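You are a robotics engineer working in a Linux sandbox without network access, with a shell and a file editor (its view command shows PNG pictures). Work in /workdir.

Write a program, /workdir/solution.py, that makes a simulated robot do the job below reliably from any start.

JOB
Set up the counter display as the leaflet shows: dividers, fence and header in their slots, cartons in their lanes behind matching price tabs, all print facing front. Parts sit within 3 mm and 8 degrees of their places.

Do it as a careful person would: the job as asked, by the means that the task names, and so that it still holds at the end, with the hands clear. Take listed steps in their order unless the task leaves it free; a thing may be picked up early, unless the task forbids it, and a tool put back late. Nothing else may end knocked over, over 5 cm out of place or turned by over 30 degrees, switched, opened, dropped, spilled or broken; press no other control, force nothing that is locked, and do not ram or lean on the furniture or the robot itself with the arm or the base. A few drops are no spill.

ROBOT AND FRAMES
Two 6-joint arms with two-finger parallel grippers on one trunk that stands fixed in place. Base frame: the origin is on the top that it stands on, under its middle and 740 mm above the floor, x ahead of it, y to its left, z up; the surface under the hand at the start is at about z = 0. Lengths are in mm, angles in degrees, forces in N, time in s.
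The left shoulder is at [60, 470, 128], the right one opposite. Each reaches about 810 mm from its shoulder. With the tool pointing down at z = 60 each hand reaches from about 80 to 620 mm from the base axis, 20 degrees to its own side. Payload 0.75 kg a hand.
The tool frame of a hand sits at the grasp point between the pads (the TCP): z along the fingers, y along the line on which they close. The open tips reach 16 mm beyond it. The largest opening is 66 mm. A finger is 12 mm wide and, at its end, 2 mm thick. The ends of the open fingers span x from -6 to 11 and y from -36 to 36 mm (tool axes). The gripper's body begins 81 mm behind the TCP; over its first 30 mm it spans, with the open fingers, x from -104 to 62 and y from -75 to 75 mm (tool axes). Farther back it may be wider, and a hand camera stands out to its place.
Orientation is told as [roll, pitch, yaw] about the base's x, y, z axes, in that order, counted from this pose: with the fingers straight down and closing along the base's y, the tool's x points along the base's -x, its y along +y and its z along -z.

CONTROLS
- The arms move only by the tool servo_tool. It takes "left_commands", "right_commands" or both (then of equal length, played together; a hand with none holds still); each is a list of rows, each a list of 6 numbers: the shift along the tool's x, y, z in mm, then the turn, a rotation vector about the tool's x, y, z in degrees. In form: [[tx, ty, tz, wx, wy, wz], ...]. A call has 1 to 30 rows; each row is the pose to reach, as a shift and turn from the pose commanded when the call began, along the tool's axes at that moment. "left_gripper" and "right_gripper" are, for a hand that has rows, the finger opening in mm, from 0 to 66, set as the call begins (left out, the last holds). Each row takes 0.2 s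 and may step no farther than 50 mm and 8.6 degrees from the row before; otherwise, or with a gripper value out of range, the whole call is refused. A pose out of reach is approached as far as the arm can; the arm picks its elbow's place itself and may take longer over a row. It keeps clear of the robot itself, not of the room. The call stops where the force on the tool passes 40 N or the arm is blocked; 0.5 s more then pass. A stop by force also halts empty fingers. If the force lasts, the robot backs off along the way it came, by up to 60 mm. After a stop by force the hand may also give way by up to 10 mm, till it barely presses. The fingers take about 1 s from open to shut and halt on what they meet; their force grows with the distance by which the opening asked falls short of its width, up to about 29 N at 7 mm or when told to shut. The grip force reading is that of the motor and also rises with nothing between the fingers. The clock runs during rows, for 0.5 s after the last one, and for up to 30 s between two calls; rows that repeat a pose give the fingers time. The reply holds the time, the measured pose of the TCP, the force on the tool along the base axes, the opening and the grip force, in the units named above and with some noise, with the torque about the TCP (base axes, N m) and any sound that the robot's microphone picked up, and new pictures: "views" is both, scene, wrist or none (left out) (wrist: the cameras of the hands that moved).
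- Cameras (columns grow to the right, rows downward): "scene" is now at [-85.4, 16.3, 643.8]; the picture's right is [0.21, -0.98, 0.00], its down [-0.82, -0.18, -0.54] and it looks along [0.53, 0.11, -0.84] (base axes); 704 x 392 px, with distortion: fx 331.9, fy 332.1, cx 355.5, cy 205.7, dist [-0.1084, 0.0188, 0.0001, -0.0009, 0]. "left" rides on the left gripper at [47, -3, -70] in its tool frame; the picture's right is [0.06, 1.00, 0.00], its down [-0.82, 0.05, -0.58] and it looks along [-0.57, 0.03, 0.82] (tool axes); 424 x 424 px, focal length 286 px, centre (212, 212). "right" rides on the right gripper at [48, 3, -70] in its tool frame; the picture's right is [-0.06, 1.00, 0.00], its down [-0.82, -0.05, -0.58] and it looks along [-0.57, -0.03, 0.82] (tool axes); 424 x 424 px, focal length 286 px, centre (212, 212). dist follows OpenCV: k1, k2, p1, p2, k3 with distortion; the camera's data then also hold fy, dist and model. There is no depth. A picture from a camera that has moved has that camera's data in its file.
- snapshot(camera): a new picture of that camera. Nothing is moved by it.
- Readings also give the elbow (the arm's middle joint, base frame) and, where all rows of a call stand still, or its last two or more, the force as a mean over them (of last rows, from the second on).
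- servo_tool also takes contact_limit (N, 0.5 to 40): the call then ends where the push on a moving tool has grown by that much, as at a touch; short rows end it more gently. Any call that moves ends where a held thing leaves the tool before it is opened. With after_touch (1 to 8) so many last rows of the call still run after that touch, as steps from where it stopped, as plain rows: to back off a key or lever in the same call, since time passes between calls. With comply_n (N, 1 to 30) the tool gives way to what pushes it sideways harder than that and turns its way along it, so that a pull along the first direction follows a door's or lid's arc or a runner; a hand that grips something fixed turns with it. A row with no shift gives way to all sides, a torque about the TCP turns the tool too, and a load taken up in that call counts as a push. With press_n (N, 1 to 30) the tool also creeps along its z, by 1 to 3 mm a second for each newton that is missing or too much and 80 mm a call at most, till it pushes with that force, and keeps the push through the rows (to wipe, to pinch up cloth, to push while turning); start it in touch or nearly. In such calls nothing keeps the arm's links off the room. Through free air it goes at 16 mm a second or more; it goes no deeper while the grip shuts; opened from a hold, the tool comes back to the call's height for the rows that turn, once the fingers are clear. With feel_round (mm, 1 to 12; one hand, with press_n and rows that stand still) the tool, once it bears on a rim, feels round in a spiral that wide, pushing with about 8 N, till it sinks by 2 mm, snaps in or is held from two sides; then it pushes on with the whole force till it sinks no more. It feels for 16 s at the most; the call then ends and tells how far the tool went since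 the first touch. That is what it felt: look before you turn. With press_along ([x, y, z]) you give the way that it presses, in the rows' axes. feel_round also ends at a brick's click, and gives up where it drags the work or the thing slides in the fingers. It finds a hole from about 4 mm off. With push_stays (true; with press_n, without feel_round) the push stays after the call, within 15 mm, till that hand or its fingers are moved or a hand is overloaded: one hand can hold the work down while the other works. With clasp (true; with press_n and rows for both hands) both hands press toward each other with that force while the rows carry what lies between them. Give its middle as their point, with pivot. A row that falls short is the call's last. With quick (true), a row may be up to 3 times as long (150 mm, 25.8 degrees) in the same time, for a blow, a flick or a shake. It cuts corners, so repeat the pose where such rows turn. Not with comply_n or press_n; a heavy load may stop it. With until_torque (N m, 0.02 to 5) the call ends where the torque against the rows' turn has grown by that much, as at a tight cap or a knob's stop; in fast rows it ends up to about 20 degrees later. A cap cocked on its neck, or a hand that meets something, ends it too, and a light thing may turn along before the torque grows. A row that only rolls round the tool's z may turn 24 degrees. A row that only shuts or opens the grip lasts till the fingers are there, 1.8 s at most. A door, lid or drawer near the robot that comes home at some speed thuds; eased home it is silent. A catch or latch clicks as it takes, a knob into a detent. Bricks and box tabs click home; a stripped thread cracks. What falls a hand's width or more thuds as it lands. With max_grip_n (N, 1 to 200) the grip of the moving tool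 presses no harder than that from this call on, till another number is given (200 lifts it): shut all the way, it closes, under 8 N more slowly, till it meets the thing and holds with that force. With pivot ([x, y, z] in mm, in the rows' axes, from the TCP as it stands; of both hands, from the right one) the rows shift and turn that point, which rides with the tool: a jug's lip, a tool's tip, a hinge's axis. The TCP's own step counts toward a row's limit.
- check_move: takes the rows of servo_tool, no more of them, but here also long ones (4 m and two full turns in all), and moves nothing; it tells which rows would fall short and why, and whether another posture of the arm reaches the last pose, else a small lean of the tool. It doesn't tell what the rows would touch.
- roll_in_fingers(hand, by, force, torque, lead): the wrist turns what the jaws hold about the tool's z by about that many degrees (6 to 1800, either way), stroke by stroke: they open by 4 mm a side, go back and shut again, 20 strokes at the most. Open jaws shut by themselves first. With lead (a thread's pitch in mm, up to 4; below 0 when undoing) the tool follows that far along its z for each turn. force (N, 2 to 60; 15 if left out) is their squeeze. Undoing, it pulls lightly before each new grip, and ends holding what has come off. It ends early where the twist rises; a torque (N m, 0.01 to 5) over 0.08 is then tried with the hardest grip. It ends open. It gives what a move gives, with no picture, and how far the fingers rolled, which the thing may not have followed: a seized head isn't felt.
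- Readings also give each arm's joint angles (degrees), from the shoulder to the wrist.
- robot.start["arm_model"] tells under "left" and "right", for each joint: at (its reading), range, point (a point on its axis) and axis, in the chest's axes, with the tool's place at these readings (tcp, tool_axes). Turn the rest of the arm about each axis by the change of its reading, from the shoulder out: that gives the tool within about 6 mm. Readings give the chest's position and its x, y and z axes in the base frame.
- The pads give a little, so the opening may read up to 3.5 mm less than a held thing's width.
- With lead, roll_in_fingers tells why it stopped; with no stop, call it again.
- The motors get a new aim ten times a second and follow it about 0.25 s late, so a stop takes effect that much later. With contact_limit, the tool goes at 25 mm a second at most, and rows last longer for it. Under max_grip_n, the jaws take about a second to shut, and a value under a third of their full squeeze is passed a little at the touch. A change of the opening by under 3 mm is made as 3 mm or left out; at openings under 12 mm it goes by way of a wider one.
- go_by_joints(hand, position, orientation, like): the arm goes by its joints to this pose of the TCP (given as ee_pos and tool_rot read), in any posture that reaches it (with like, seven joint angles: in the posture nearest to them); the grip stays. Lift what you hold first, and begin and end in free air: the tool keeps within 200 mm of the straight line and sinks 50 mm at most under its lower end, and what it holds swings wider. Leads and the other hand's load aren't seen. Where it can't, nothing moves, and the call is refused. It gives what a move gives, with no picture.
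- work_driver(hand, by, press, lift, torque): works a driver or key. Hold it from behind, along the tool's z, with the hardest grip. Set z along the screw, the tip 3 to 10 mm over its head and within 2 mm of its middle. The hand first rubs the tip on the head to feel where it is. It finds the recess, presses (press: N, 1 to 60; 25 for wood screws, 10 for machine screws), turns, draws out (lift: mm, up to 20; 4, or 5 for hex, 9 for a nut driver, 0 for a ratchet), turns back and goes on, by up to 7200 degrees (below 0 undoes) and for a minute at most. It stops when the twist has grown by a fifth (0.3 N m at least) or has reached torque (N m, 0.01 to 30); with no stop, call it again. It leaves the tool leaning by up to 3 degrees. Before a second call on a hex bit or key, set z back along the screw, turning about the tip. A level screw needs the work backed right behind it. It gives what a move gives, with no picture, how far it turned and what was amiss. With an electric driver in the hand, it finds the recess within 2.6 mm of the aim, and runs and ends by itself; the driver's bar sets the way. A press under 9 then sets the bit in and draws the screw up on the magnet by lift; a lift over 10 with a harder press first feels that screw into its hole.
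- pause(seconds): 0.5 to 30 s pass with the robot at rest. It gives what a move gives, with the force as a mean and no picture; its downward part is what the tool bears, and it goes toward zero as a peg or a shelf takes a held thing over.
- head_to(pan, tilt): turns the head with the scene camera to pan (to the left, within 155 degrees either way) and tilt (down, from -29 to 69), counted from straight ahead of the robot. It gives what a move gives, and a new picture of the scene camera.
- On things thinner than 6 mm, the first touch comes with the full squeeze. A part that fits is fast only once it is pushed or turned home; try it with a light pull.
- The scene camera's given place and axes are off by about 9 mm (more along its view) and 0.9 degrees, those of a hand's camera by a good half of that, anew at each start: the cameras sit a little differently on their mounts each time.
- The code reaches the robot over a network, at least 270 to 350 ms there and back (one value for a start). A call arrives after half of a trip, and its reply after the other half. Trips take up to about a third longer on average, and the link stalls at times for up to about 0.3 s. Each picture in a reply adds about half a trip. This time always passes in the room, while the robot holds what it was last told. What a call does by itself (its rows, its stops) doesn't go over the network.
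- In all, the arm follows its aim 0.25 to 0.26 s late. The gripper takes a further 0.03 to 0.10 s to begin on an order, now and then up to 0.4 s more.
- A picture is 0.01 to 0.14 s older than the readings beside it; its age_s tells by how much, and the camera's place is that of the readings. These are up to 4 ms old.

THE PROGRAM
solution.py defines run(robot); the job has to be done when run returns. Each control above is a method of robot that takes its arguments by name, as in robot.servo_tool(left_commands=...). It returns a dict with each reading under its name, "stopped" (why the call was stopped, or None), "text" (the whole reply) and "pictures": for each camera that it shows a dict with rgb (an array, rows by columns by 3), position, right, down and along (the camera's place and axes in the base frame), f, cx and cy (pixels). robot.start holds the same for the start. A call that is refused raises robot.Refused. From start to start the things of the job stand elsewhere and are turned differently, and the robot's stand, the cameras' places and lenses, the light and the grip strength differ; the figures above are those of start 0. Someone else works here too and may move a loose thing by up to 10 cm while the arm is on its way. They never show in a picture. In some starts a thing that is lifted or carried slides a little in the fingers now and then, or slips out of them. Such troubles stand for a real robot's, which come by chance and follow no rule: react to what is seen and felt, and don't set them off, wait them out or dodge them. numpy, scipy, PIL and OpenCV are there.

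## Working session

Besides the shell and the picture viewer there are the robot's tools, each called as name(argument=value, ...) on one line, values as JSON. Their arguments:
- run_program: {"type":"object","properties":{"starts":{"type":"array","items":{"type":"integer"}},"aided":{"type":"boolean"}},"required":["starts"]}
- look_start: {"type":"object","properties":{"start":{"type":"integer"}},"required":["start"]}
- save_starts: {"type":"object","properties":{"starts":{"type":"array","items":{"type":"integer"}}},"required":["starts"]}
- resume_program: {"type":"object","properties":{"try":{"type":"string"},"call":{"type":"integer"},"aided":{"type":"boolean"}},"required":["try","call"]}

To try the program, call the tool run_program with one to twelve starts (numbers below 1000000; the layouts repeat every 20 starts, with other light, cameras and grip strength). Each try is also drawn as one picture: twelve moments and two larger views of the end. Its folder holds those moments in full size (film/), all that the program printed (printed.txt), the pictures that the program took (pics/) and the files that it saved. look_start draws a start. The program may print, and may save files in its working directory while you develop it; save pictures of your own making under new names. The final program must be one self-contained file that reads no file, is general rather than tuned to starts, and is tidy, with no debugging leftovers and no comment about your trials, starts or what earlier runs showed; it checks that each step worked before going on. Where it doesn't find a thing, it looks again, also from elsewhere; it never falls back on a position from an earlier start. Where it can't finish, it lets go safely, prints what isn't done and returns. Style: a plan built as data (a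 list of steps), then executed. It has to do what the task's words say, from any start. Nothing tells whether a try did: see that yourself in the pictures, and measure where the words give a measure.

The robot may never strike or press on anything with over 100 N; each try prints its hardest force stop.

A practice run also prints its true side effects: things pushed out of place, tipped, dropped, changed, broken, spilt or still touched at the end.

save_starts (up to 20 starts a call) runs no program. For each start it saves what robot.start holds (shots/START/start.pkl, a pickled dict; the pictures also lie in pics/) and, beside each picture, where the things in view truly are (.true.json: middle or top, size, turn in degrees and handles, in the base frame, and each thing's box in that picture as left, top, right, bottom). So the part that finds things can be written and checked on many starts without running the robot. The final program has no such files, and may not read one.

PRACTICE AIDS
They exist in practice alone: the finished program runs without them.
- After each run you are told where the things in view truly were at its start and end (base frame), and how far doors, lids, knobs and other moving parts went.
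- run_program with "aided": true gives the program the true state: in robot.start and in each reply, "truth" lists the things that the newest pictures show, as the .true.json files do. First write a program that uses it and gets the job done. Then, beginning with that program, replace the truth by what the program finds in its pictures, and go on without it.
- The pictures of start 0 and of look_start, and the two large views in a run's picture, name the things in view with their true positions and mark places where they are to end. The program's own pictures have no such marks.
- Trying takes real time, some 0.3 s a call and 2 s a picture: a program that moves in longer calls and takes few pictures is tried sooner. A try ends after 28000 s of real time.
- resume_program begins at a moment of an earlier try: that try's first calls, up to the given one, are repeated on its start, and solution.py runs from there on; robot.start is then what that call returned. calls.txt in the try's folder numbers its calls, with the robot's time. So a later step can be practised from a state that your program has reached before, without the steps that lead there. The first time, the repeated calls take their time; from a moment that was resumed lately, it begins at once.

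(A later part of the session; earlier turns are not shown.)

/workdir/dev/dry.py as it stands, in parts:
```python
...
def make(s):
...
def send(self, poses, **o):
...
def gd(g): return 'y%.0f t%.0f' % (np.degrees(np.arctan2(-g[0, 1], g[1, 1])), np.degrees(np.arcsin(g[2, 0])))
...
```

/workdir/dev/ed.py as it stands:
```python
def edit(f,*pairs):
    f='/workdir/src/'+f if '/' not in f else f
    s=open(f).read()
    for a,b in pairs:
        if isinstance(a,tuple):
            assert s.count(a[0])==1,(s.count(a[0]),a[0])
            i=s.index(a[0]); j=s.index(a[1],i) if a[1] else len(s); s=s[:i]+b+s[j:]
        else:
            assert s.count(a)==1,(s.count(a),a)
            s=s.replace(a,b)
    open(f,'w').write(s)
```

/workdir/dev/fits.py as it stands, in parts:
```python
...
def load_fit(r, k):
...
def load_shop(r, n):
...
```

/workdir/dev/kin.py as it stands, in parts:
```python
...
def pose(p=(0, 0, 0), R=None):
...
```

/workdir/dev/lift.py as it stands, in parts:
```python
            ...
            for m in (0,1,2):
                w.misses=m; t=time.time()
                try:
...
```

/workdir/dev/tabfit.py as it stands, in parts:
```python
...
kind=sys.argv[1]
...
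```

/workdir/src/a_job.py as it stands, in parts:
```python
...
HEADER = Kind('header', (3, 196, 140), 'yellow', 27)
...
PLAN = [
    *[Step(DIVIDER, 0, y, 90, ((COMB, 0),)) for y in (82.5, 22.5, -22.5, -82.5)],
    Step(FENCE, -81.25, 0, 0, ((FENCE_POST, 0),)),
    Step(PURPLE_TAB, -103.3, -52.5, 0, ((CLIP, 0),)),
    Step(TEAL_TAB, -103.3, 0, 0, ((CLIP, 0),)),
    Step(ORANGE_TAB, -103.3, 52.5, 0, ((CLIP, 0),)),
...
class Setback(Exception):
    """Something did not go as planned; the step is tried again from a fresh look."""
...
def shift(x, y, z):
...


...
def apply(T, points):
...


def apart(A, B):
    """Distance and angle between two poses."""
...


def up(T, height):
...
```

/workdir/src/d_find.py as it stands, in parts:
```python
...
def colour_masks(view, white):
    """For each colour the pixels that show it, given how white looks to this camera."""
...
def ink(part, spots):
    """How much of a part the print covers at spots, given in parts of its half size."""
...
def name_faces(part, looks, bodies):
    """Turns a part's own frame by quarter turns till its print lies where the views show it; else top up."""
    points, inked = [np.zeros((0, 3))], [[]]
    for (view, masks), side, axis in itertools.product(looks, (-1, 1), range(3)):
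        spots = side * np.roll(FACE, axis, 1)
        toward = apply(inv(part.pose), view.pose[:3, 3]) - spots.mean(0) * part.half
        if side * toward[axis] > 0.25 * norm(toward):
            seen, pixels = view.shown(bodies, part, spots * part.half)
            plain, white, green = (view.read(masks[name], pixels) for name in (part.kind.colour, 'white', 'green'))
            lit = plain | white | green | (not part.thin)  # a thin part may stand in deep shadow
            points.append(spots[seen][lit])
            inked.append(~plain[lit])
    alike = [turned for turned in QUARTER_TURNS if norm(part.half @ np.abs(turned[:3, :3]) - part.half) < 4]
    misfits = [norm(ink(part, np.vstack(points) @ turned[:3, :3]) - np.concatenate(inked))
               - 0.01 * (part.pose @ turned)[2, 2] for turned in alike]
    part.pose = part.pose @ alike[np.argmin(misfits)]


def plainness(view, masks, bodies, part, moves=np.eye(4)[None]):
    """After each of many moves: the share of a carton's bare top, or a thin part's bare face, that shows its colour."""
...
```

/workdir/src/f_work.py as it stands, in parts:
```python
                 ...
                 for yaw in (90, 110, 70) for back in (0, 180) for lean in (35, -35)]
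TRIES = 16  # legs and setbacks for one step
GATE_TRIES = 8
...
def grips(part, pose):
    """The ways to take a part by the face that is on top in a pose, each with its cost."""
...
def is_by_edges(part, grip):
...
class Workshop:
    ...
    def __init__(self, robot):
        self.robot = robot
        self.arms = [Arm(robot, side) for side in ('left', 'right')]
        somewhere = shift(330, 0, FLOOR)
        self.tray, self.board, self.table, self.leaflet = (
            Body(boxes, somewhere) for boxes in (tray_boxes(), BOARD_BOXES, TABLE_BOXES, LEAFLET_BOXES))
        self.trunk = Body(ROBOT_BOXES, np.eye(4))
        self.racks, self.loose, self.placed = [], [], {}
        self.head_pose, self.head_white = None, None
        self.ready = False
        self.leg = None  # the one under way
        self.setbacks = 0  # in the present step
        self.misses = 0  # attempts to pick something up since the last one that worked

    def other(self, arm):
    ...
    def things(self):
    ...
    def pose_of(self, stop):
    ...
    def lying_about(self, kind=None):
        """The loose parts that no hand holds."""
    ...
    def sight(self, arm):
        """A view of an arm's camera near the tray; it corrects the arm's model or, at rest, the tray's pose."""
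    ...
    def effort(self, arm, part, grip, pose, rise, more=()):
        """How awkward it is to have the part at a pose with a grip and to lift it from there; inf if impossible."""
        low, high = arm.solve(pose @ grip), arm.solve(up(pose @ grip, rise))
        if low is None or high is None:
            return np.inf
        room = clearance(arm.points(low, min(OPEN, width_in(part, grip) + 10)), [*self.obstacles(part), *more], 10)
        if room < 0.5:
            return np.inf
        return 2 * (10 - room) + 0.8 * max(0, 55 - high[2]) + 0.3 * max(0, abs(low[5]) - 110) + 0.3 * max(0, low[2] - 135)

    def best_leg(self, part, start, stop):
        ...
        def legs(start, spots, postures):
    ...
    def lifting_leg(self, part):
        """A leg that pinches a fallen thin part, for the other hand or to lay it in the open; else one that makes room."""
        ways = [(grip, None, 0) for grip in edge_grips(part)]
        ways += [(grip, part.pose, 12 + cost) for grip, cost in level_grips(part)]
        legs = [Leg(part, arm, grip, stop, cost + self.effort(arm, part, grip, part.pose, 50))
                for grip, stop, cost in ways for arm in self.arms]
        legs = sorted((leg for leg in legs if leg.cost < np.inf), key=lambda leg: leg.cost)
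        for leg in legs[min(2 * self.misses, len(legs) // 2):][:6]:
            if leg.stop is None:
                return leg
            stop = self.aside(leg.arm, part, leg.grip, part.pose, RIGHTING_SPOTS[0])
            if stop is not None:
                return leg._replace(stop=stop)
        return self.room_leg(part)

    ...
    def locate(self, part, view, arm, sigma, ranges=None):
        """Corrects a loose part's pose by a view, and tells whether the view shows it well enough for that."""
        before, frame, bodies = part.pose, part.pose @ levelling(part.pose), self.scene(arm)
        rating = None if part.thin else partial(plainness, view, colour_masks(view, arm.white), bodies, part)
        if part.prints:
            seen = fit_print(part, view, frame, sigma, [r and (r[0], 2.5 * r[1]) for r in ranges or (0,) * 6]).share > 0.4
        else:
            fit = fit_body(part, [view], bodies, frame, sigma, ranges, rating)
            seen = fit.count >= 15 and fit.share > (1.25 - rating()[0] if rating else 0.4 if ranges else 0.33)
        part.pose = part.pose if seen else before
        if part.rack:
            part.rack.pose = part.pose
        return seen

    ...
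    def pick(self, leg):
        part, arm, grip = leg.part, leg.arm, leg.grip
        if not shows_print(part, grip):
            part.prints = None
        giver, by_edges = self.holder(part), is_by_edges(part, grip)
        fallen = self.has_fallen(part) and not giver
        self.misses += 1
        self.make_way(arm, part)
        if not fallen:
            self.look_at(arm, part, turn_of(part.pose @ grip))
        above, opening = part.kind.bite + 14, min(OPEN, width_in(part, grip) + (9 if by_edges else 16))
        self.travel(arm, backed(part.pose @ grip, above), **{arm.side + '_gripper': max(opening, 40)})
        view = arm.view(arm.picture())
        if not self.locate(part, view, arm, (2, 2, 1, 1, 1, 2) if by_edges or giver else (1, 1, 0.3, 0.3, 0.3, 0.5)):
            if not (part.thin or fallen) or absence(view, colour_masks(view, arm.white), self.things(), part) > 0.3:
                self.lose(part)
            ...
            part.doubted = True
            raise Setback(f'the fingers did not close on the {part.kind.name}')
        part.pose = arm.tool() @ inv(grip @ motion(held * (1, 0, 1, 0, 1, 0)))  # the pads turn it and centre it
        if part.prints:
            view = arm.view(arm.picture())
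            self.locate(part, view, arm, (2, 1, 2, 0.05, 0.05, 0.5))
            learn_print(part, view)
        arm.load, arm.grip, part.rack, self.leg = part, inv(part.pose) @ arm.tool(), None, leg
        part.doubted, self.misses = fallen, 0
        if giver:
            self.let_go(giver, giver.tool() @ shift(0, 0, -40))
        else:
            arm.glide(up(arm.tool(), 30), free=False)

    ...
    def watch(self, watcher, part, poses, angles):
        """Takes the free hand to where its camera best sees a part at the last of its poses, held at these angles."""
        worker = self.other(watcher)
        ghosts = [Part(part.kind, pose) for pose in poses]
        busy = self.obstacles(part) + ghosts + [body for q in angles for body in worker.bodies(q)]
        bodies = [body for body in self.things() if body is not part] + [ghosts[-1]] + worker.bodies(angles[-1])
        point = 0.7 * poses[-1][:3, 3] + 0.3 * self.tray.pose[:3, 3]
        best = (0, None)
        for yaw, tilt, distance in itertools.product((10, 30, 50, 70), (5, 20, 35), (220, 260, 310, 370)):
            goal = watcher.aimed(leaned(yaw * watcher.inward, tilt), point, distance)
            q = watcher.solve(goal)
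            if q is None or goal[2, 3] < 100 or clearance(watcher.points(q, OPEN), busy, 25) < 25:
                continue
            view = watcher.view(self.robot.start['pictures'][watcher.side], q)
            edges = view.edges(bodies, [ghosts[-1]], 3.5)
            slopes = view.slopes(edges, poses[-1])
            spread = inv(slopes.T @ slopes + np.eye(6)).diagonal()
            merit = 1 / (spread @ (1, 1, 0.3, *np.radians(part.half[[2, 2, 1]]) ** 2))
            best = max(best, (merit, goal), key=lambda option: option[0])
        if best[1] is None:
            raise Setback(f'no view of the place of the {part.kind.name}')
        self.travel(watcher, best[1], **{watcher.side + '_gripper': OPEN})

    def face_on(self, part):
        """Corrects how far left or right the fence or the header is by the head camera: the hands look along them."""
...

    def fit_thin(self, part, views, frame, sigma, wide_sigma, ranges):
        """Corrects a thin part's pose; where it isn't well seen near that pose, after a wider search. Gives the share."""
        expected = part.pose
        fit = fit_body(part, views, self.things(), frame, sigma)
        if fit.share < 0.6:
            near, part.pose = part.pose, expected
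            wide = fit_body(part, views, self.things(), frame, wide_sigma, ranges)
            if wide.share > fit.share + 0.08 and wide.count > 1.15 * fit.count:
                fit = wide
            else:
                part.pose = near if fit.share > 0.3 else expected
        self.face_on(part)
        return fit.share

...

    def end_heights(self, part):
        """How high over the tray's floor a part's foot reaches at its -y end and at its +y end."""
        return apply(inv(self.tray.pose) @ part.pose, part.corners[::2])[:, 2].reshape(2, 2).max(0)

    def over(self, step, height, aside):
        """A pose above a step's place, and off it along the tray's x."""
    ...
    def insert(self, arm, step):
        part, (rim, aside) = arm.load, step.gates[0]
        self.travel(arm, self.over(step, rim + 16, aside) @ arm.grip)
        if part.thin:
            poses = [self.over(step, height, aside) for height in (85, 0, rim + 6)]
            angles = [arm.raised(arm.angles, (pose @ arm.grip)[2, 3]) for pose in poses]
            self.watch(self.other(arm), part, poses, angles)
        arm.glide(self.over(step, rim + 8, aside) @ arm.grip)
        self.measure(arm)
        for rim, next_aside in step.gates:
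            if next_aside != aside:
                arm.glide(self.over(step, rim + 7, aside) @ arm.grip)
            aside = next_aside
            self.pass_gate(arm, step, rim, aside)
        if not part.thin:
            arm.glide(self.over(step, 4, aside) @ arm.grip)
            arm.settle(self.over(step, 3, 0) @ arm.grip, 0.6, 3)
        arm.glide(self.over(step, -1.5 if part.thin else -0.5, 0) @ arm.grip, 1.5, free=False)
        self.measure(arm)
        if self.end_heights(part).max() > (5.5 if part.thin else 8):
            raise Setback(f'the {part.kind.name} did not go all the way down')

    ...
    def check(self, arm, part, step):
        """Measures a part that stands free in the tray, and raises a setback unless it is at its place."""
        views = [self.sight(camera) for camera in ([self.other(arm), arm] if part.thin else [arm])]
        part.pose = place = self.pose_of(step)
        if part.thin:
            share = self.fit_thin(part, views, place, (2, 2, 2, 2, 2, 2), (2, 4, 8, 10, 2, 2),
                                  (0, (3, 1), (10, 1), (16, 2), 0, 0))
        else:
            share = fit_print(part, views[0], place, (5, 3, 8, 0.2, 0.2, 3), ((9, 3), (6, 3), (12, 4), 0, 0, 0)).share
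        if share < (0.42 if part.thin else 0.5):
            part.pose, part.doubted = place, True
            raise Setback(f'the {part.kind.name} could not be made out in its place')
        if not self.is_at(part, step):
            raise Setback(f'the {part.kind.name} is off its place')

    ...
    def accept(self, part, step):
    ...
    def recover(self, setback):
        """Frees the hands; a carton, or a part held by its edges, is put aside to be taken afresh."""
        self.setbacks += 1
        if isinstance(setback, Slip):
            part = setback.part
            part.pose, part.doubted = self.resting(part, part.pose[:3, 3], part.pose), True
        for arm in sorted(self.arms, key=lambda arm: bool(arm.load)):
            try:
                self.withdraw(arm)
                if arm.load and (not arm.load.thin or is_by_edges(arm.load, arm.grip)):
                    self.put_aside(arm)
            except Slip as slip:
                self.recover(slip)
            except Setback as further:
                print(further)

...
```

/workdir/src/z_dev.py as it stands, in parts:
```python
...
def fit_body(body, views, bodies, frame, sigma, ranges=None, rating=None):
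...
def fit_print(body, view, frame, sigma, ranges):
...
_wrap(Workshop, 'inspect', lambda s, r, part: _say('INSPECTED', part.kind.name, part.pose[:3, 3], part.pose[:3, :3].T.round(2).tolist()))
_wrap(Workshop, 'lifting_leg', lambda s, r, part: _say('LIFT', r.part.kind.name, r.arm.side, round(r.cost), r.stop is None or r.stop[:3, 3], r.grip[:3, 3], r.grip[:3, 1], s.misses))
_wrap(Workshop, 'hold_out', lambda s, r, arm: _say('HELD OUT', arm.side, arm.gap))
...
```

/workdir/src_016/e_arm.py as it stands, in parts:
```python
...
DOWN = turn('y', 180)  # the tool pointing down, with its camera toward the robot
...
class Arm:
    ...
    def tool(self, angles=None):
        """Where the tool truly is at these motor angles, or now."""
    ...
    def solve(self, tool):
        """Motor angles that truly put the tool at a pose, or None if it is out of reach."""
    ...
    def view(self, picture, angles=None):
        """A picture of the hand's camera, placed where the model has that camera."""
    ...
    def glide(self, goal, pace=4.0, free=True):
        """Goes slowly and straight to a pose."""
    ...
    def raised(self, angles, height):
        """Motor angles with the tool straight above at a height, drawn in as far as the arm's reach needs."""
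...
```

```bash
cd /workdir/dev && cat > watchopt.py <<'EOF'
from dry import *
import dry
W=dry.W=make(int(sys.argv[1])); W.rows=0; W.ready=True
for a in W.arms: a.send([shift(260, -420 * a.inward, 240) @ DOWN])
out=[]
for n,st in enumerate(PLAN):
    p=W.lying_about(st.kind)[-1]; p.rack=None
    if p.thin:
      for arm in W.arms if 5<=n<8 else W.arms[1:]:
        c=sorted(((cost+W.effort(arm,p,grip,W.pose_of(st),60),i,grip) for i,(grip,cost) in enumerate(grips(p,W.pose_of(st)))),key=lambda x:x[:2])
        for grip in [c[0][2]]+([g for cc,_,g in c if gd(g)=='y90 t-20' and cc<999] if n==5 and arm.side=='right' else []):
          poses=[W.over(st,h,0) for h in (85,0,st.gates[0][0]+6)]; angles=[arm.raised(arm.solve(poses[2]@grip),(q@grip)[2,3]) for q in poses]
          def tr(a,g,**k):
              v=apply(inv(poses[-1]),(g@a.mount)[:3,3]); out.append('%s%s %.2f/%.0f'%(p.kind.name[0],arm.side[0],abs(v[0])/norm(v),norm(v)))
          W.travel=tr; W.watch(W.other(arm),p,poses,angles)
    p.pose=W.pose_of(st); W.accept(p,st)
print(' '.join(out))
EOF
for l in 0 16 12 13; do python watchopt.py $l; done; python - <<'EOF'
from ed import edit
edit('f_work.py',("""            merit = 1 / (spread @ (1, 1, 0.3, *np.radians(part.half[[2, 2, 1]]) ** 2))
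""","""            toward = apply(inv(poses[-1]), view.pose[:3, 3])
            facing = min(abs(toward[0]) / norm(toward), 0.45)
            merit = facing ** 2 / (spread @ (1, 1, 0.3, *np.radians(part.half[[2, 2, 1]]) ** 2))
"""))
EOF
echo; for l in 0 16 12 13; do python watchopt.py $l; done
```

```text
dr 0.86/285 dr 0.76/358 dr 0.78/309 dr 0.90/278 fr 0.59/291 pl 0.51/338 pr 0.55/300 pr 0.55/300 tl 0.50/348 tr 0.50/348 ol 0.48/358 or 0.52/338 hr 0.45/260
dr 0.74/345 dr 0.76/298 dr 0.78/309 dr 0.90/278 fr 0.59/291 pl 0.39/342 pr 0.56/359 pr 0.23/262 tl 0.57/288 tr 0.50/348 ol 0.48/358 or 0.52/338 hr 0.45/260
dr 0.74/345 dr 0.76/298 dr 0.78/309 dr 0.90/278 fr 0.26/356 pl 0.57/192 pr 0.25/311 pr 0.23/262 tl 0.53/345 tr 0.24/356 ol 0.37/357 or 0.60/336 hr 0.45/260
dr 0.86/285 dr 0.76/358 dr 0.78/309 dr 0.90/278 fr 0.59/291 pl 0.51/338 pr 0.55/300 pr 0.37/357 tl 0.50/348 tr 0.50/348 ol 0.48/358 or 0.51/338 hr 0.46/221

dr 0.86/285 dr 0.76/358 dr 0.78/309 dr 0.90/278 fr 0.59/291 pl 0.51/338 pr 0.55/300 pr 0.55/300 tl 0.50/348 tr 0.50/348 ol 0.48/358 or 0.52/338 hr 0.45/260
dr 0.74/345 dr 0.76/298 dr 0.78/309 dr 0.90/278 fr 0.59/291 pl 0.71/336 pr 0.56/359 pr 0.56/359 tl 0.57/288 tr 0.50/348 ol 0.48/358 or 0.52/338 hr 0.45/260
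dr 0.74/345 dr 0.76/298 dr 0.78/309 dr 0.90/278 fr 0.30/358 pl 0.57/192 pr 0.27/371 pr 0.27/371 tl 0.53/345 tr 0.28/357 ol 0.49/358 or 0.60/336 hr 0.45/260
dr 0.86/285 dr 0.76/358 dr 0.78/309 dr 0.90/278 fr 0.59/291 pl 0.51/338 pr 0.55/300 pr 0.55/300 tl 0.50/348 tr 0.50/348 ol 0.48/358 or 0.51/338 hr 0.46/221
```

```bash
cd /workdir/dev && python - <<'EOF'
from ed import edit
edit('d_find.py',
("""    misfits = [norm(ink(part, np.vstack(points) @ turned[:3, :3]) - np.concatenate(inked))
               - 0.01 * (part.pose @ turned)[2, 2] for turned in alike]
""","""    misfits = [norm(ink(part, np.vstack(points) @ turned[:3, :3]) - np.concatenate(inked))
               - 0.01 * (part.pose @ turned)[2, 2] - 0.0001 * (part.pose @ turned)[:2, 0].sum() for turned in alike]
"""),
("""    \"\"\"Turns a part's own frame by quarter turns till its print lies where the views show it; else top up.\"\"\"
""","""    \"\"\"Turns a part's own frame by quarter turns till its print lies where the views show it; else as it is to stand.\"\"\"
"""))
edit('f_work.py',
(("    def fit_thin(self, part, views, frame","    def end_heights"),'''    def fit_thin(self, arm, part, frame, narrow, wide):
        """Corrects a thin part's pose by both hands' cameras, with a wide fit where a narrow one is poor.

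        Each fit is a sigma and ranges. Gives the shares of its edges and of its colour that are seen as expected.
        """
        watcher, expected = self.other(arm), part.pose
        views = [self.sight(camera) for camera in (arm, watcher)]
        if arm.load:
            part.pose = expected = arm.tool() @ inv(arm.grip)
        plain = partial(plainness, views[1], colour_masks(views[1], watcher.white), self.things(), part)
        fit = fit_body(part, views, self.things(), frame(), *narrow)
        if fit.share < 0.6:
            near, merit, part.pose = part.pose, fit.share * plain()[0], expected
            far = fit_body(part, views, self.things(), frame(), *wide)
            if far.share * plain()[0] > merit + 0.08 and far.count > 1.15 * fit.count:
                fit = far
            else:
                part.pose = near if fit.share > 0.3 else expected
        self.face_on(part)
        return fit.share, plain()[0]

    def measure(self, arm, first=False):
        pass

'''))
EOF
cd .. && git diff 2>/dev/null | head -0; cd dev; python hit.py 18.204:160 c=6 s=1 crop=280 step=60
```

```text
(no output)
```

View /workdir/pics/f.png

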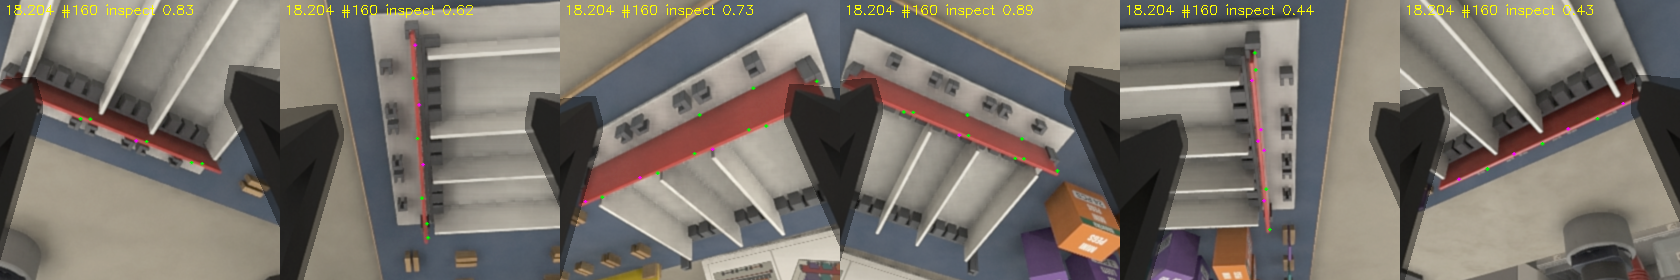

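```bash
cd /workdir/dev && python - <<'EOF'
from ed import edit
edit('f_work.py',
(("    def fit_thin(self, arm, part, frame","    def end_heights"),'''    def fit_thin(self, part, views, watcher, frame, narrow, wide):
        """Corrects a thin part's pose by both arms' views: by a narrow fit or, where that is poor, a wide one.

        Each fit is a sigma and ranges. Gives the shares of its edges and of its face that look as they should.
        """
        plain = partial(plainness, views[watcher], colour_masks(views[watcher], watcher.white), self.things(), part)
        refit, expected = partial(fit_body, part, list(views.values()), self.things(), frame), part.pose
        fit = refit(*narrow)
        if fit.share < 0.6:
            near, merit = part.pose, fit.share * plain()[0]
            part.pose = expected
            far = refit(*wide)
            if far.share * plain()[0] > merit + 0.08 and far.count > 1.15 * fit.count:
                fit = far
            else:
                part.pose = near if fit.share > 0.3 else expected
        self.face_on(part)
        return fit.share, plain()[0]

    def measure(self, arm, fits=HELD_FITS):
        """Corrects the pose of the part in an arm's fingers: a carton by its print, a thin part by both cameras."""
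        part, watcher = arm.load, self.other(arm)
        views = {camera: self.sight(camera) for camera in ([arm, watcher] if part.thin else [arm])}
        part.pose = expected = arm.tool() @ inv(arm.grip)
        if part.thin:
            share = max(self.fit_thin(part, views, watcher, arm.tool(), *fits))
        else:
            share = fit_print(part, views[arm], arm.tool(), (10, 1, 10, 1, 10, 1),
                              ((12, 3), 0, (16, 4), 0, (24, 8), 0)).share
        if share < 0.4:
            part.pose, part.doubted = expected, True
            raise Setback(f'the {part.kind.name} has shifted in the fingers')
        arm.grip = inv(part.pose) @ arm.tool()

'''),
("""        arm.glide(self.over(step, rim + 8, aside) @ arm.grip)
        self.measure(arm)
""","""        arm.glide(self.over(step, rim + 8, aside) @ arm.grip)
        self.measure(arm, FIRST_FITS)
"""),
(("        views = [self.sight(camera) for camera in ([self.other(arm), arm]","        if share < (0.42"),"""        watcher = self.other(arm)
        views = {camera: self.sight(camera) for camera in ([watcher, arm] if part.thin else [arm])}
        part.pose = place = self.pose_of(step)
        if part.thin:
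            share = self.fit_thin(part, views, watcher, place, *FREE_FITS)[0]
        else:
            share = fit_print(part, views[arm], place, (5, 3, 8, 0.2, 0.2, 3), ((9, 3), (6, 3), (12, 4), 0, 0, 0)).share
"""),
("""TRIES = 16 ""","""# The narrow and the wide fit of a thin part: when first seen in the fingers, later on, and standing free in its slot.
SLID = (16, 1.3), 0, (16, 1.3), 0, (24, 1.5), 0
FIRST_FITS = (((4, 1.5, 3, 0.5, 3, 1.5), ((4, 2), (2.1, 0.7), (4, 2), 0, (6, 3), (2, 1))),
              ((10, 1.5, 10, 0.5, 10, 1.5), SLID))
HELD_FITS = ((4, 0.7, 3, 0.2, 3, 0.3), None), ((10, 0.7, 10, 0.2, 10, 0.3), SLID)
FREE_FITS = ((2, 2, 2, 2, 2, 2), None), ((2, 4, 8, 10, 2, 2), (0, (3, 1), (10, 1), (16, 2), 0, 0))
TRIES = 16 """),
("""        self.misses = 0  # attempts to pick something up since the last one that worked
""","""        self.misses = []  # the tool's poses for the attempts to pick something up since the last one that worked
"""),
("""        return 2 * (10 - room) + 0.8 * max(0, 55 - high[2]) + 0.3 * max(0, abs(low[5]) - 110) + 0.3 * max(0, low[2] - 135)
""","""        strain = 0.8 * max(0, 55 - high[2]) + 0.3 * max(0, abs(low[5]) - 110) + 0.3 * max(0, low[2] - 135)
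        return 2 * (10 - room) + strain + 12 * sum(max(apart(pose @ grip, miss)) < 12 for miss in self.misses)
"""),
("""        legs = sorted((leg for leg in legs if leg.cost < np.inf), key=lambda leg: leg.cost)
        for leg in legs[min(2 * self.misses, len(legs) // 2):][:6]:
""","""        for leg in sorted((leg for leg in legs if leg.cost < np.inf), key=lambda leg: leg.cost)[:6]:
"""),
("        self.misses += 1\n","        self.misses.append(part.pose @ grip)\n"),
("part.doubted, self.misses = fallen, 0","part.doubted, self.misses = fallen, []"),
("""            seen = fit.count >= 15 and fit.share > (1.25 - rating()[0] if rating else 0.4 if ranges else 0.33)
""","""            least = 1.25 - rating()[0] if rating else 0.4 if ranges else 0.33
            seen = fit.count >= 15 and fit.share > min(least, 0.8 if ranges else 0.5)  # glare may hide its colour
"""),
("""        \"\"\"Frees the hands; a carton, or a part held by its edges, is put aside to be taken afresh.\"\"\"
""","""        \"\"\"Frees the hands; a carton, or a thin part that isn't held as it should be, is put aside to be taken afresh.\"\"\"
"""),
("""                if arm.load and (not arm.load.thin or is_by_edges(arm.load, arm.grip)):
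""","""                if arm.load and (not arm.load.thin or arm.load.doubted and arm.load.kind is not HEADER):
"""))
edit('z_dev.py',("r.grip[:3, 1], s.misses))","r.grip[:3, 1], len(s.misses)))"))
EOF
sed -i 's/w.misses=m;/w.misses=w.misses+[tool] if m else [];/' lift.py
cat > across.py <<'EOF'
from fits import *
import re
for d0 in sorted(sum((glob.glob('/workdir/runs/%03d_*'%int(r)) for r in sys.argv[1:]),[])):
    r='%d.%s'%(int(d0[14:17]),d0.split('start')[1]); out=[]
    shops=sorted(int(f.split('shop')[1][:-4]) for f in glob.glob(d0+'/shop*.pkl')); w=load_shop(r,shops[-1]); whites={a.side:a.white for a in w.arms}
    for l in open(d0+'/trace.txt'):
        if 'PICKED' in l: arm=l.split()[-3]; stage=0
        m=re.match(r'\[(\d+) .*#(\d+) body fit_thin ([a-z ]+) ([\d.]+) (\d+)',l)
        if m and not stage and m[3] in('divider','header'):
            stage=1; d,views,bodies,tg=load_fit(r,int(m[2])); p=tg[0]; frame=d['args'][0]; old=p.pose; p.pose=d['before']
            f=fit_body(p,views,bodies,frame,*FIRST_FITS[0]); s=apart(old,p.pose)
            c=plainness(views[1],colour_masks(views[1],whites['left' if arm=='right' else 'right']),bodies,p)[0]
            out.append('%s%s %.2f>%.2f %.1f/%.1f c%.1f'%(m[3][0],arm[0],float(m[4]),f.share,*s,c))
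    print(r,' | '.join(out))
EOF
python across.py 18
```

```text
18.200 dr 0.91>0.91 0.0/0.0 c0.9 | dr 0.78>0.80 0.1/0.2 c1.0 | dr 0.81>0.79 0.5/0.7 c1.0 | dr 0.90>0.92 0.4/0.6 c1.0 | hr 0.76>0.69 1.0/0.5 c1.0
18.201 dr 0.87>0.87 0.0/0.0 c1.0 | dr 0.92>0.92 0.2/0.3 c1.0 | dr 0.91>0.90 0.2/0.3 c1.0 | dr 0.88>0.88 0.3/0.3 c1.0 | hr 0.57>0.58 0.0/0.2 c0.9 | hr 0.66>0.67 0.1/0.3 c1.0
18.203 dr 0.82>0.83 0.2/0.2 c1.0 | dr 0.74>0.67 3.3/2.0 c1.0 | dr 0.75>0.74 3.2/1.9 c1.0 | dr 0.72>0.65 3.0/1.9 c1.0 | hr 0.72>0.71 0.1/0.1 c1.0
18.204 dr 0.94>0.95 0.0/0.0 c1.0 | dr 0.88>0.91 0.1/0.4 c1.0 | dr 0.87>0.88 0.1/0.2 c1.0 | dr 0.92>0.90 0.4/0.8 c1.0 | hr 0.81>0.81 0.1/0.0 c0.9
18.205 dr 0.99>0.99 0.0/0.1 c1.0 | dr 0.74>0.78 0.6/0.7 c1.0 | dr 0.89>0.89 0.5/0.6 c1.0 | dr 0.75>0.77 0.2/0.3 c1.0 | hr 0.74>0.74 0.1/0.1 c1.0
18.209 dr 0.96>0.98 0.2/0.2 c1.0 | dr 0.89>0.89 0.0/0.1 c1.0 | dr 0.90>0.90 0.3/0.3 c0.9 | dr 0.72>0.73 0.0/0.1 c1.0 | hr 0.76>0.78 0.1/0.1 c1.0
18.211 dr 0.62>0.81 0.3/0.6 c1.0 | dr 0.69>0.68 0.2/0.0 c1.0 | dr 0.77>0.77 0.0/0.0 c1.0 | dr 0.74>0.74 0.0/0.1 c1.0 | hr 0.68>0.68 0.1/0.1 c1.0
18.212 dr 0.83>0.83 0.0/0.1 c1.0 | dr 0.73>0.71 0.1/0.2 c1.0 | dr 0.88>0.90 0.1/0.1 c1.0 | dr 0.83>0.83 0.0/0.1 c1.0
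18.213 dr 0.91>0.87 0.1/0.3 c0.9 | dr 0.82>0.81 0.0/0.2 c1.0 | dr 0.84>0.86 0.4/0.4 c1.0 | dr 0.82>0.83 0.2/0.8 c1.0 | hr 0.63>0.57 0.6/0.7 c1.0
18.214 dr 0.94>0.94 0.0/0.1 c1.0 | dr 0.85>0.84 0.4/0.4 c1.0 | dr 0.81>0.82 0.5/0.5 c1.0 | dr 0.80>0.78 0.5/0.5 c1.0 | hr 0.83>0.84 0.2/0.1 c1.0
18.216 dr 0.89>0.99 0.8/1.6 c1.0 | dr 0.92>0.91 0.4/0.7 c1.0 | dr 0.85>0.91 0.5/0.9 c1.0 | dr 0.86>0.92 0.8/1.3 c1.0
18.218 dr 0.96>0.96 0.0/0.1 c1.0 | dr 0.92>0.91 0.2/0.3 c1.0 | dr 0.86>0.86 0.0/0.1 c1.0 | dr 0.97>0.97 0.1/0.2 c1.0 | hr 0.73>0.74 0.1/0.0 c1.0
```

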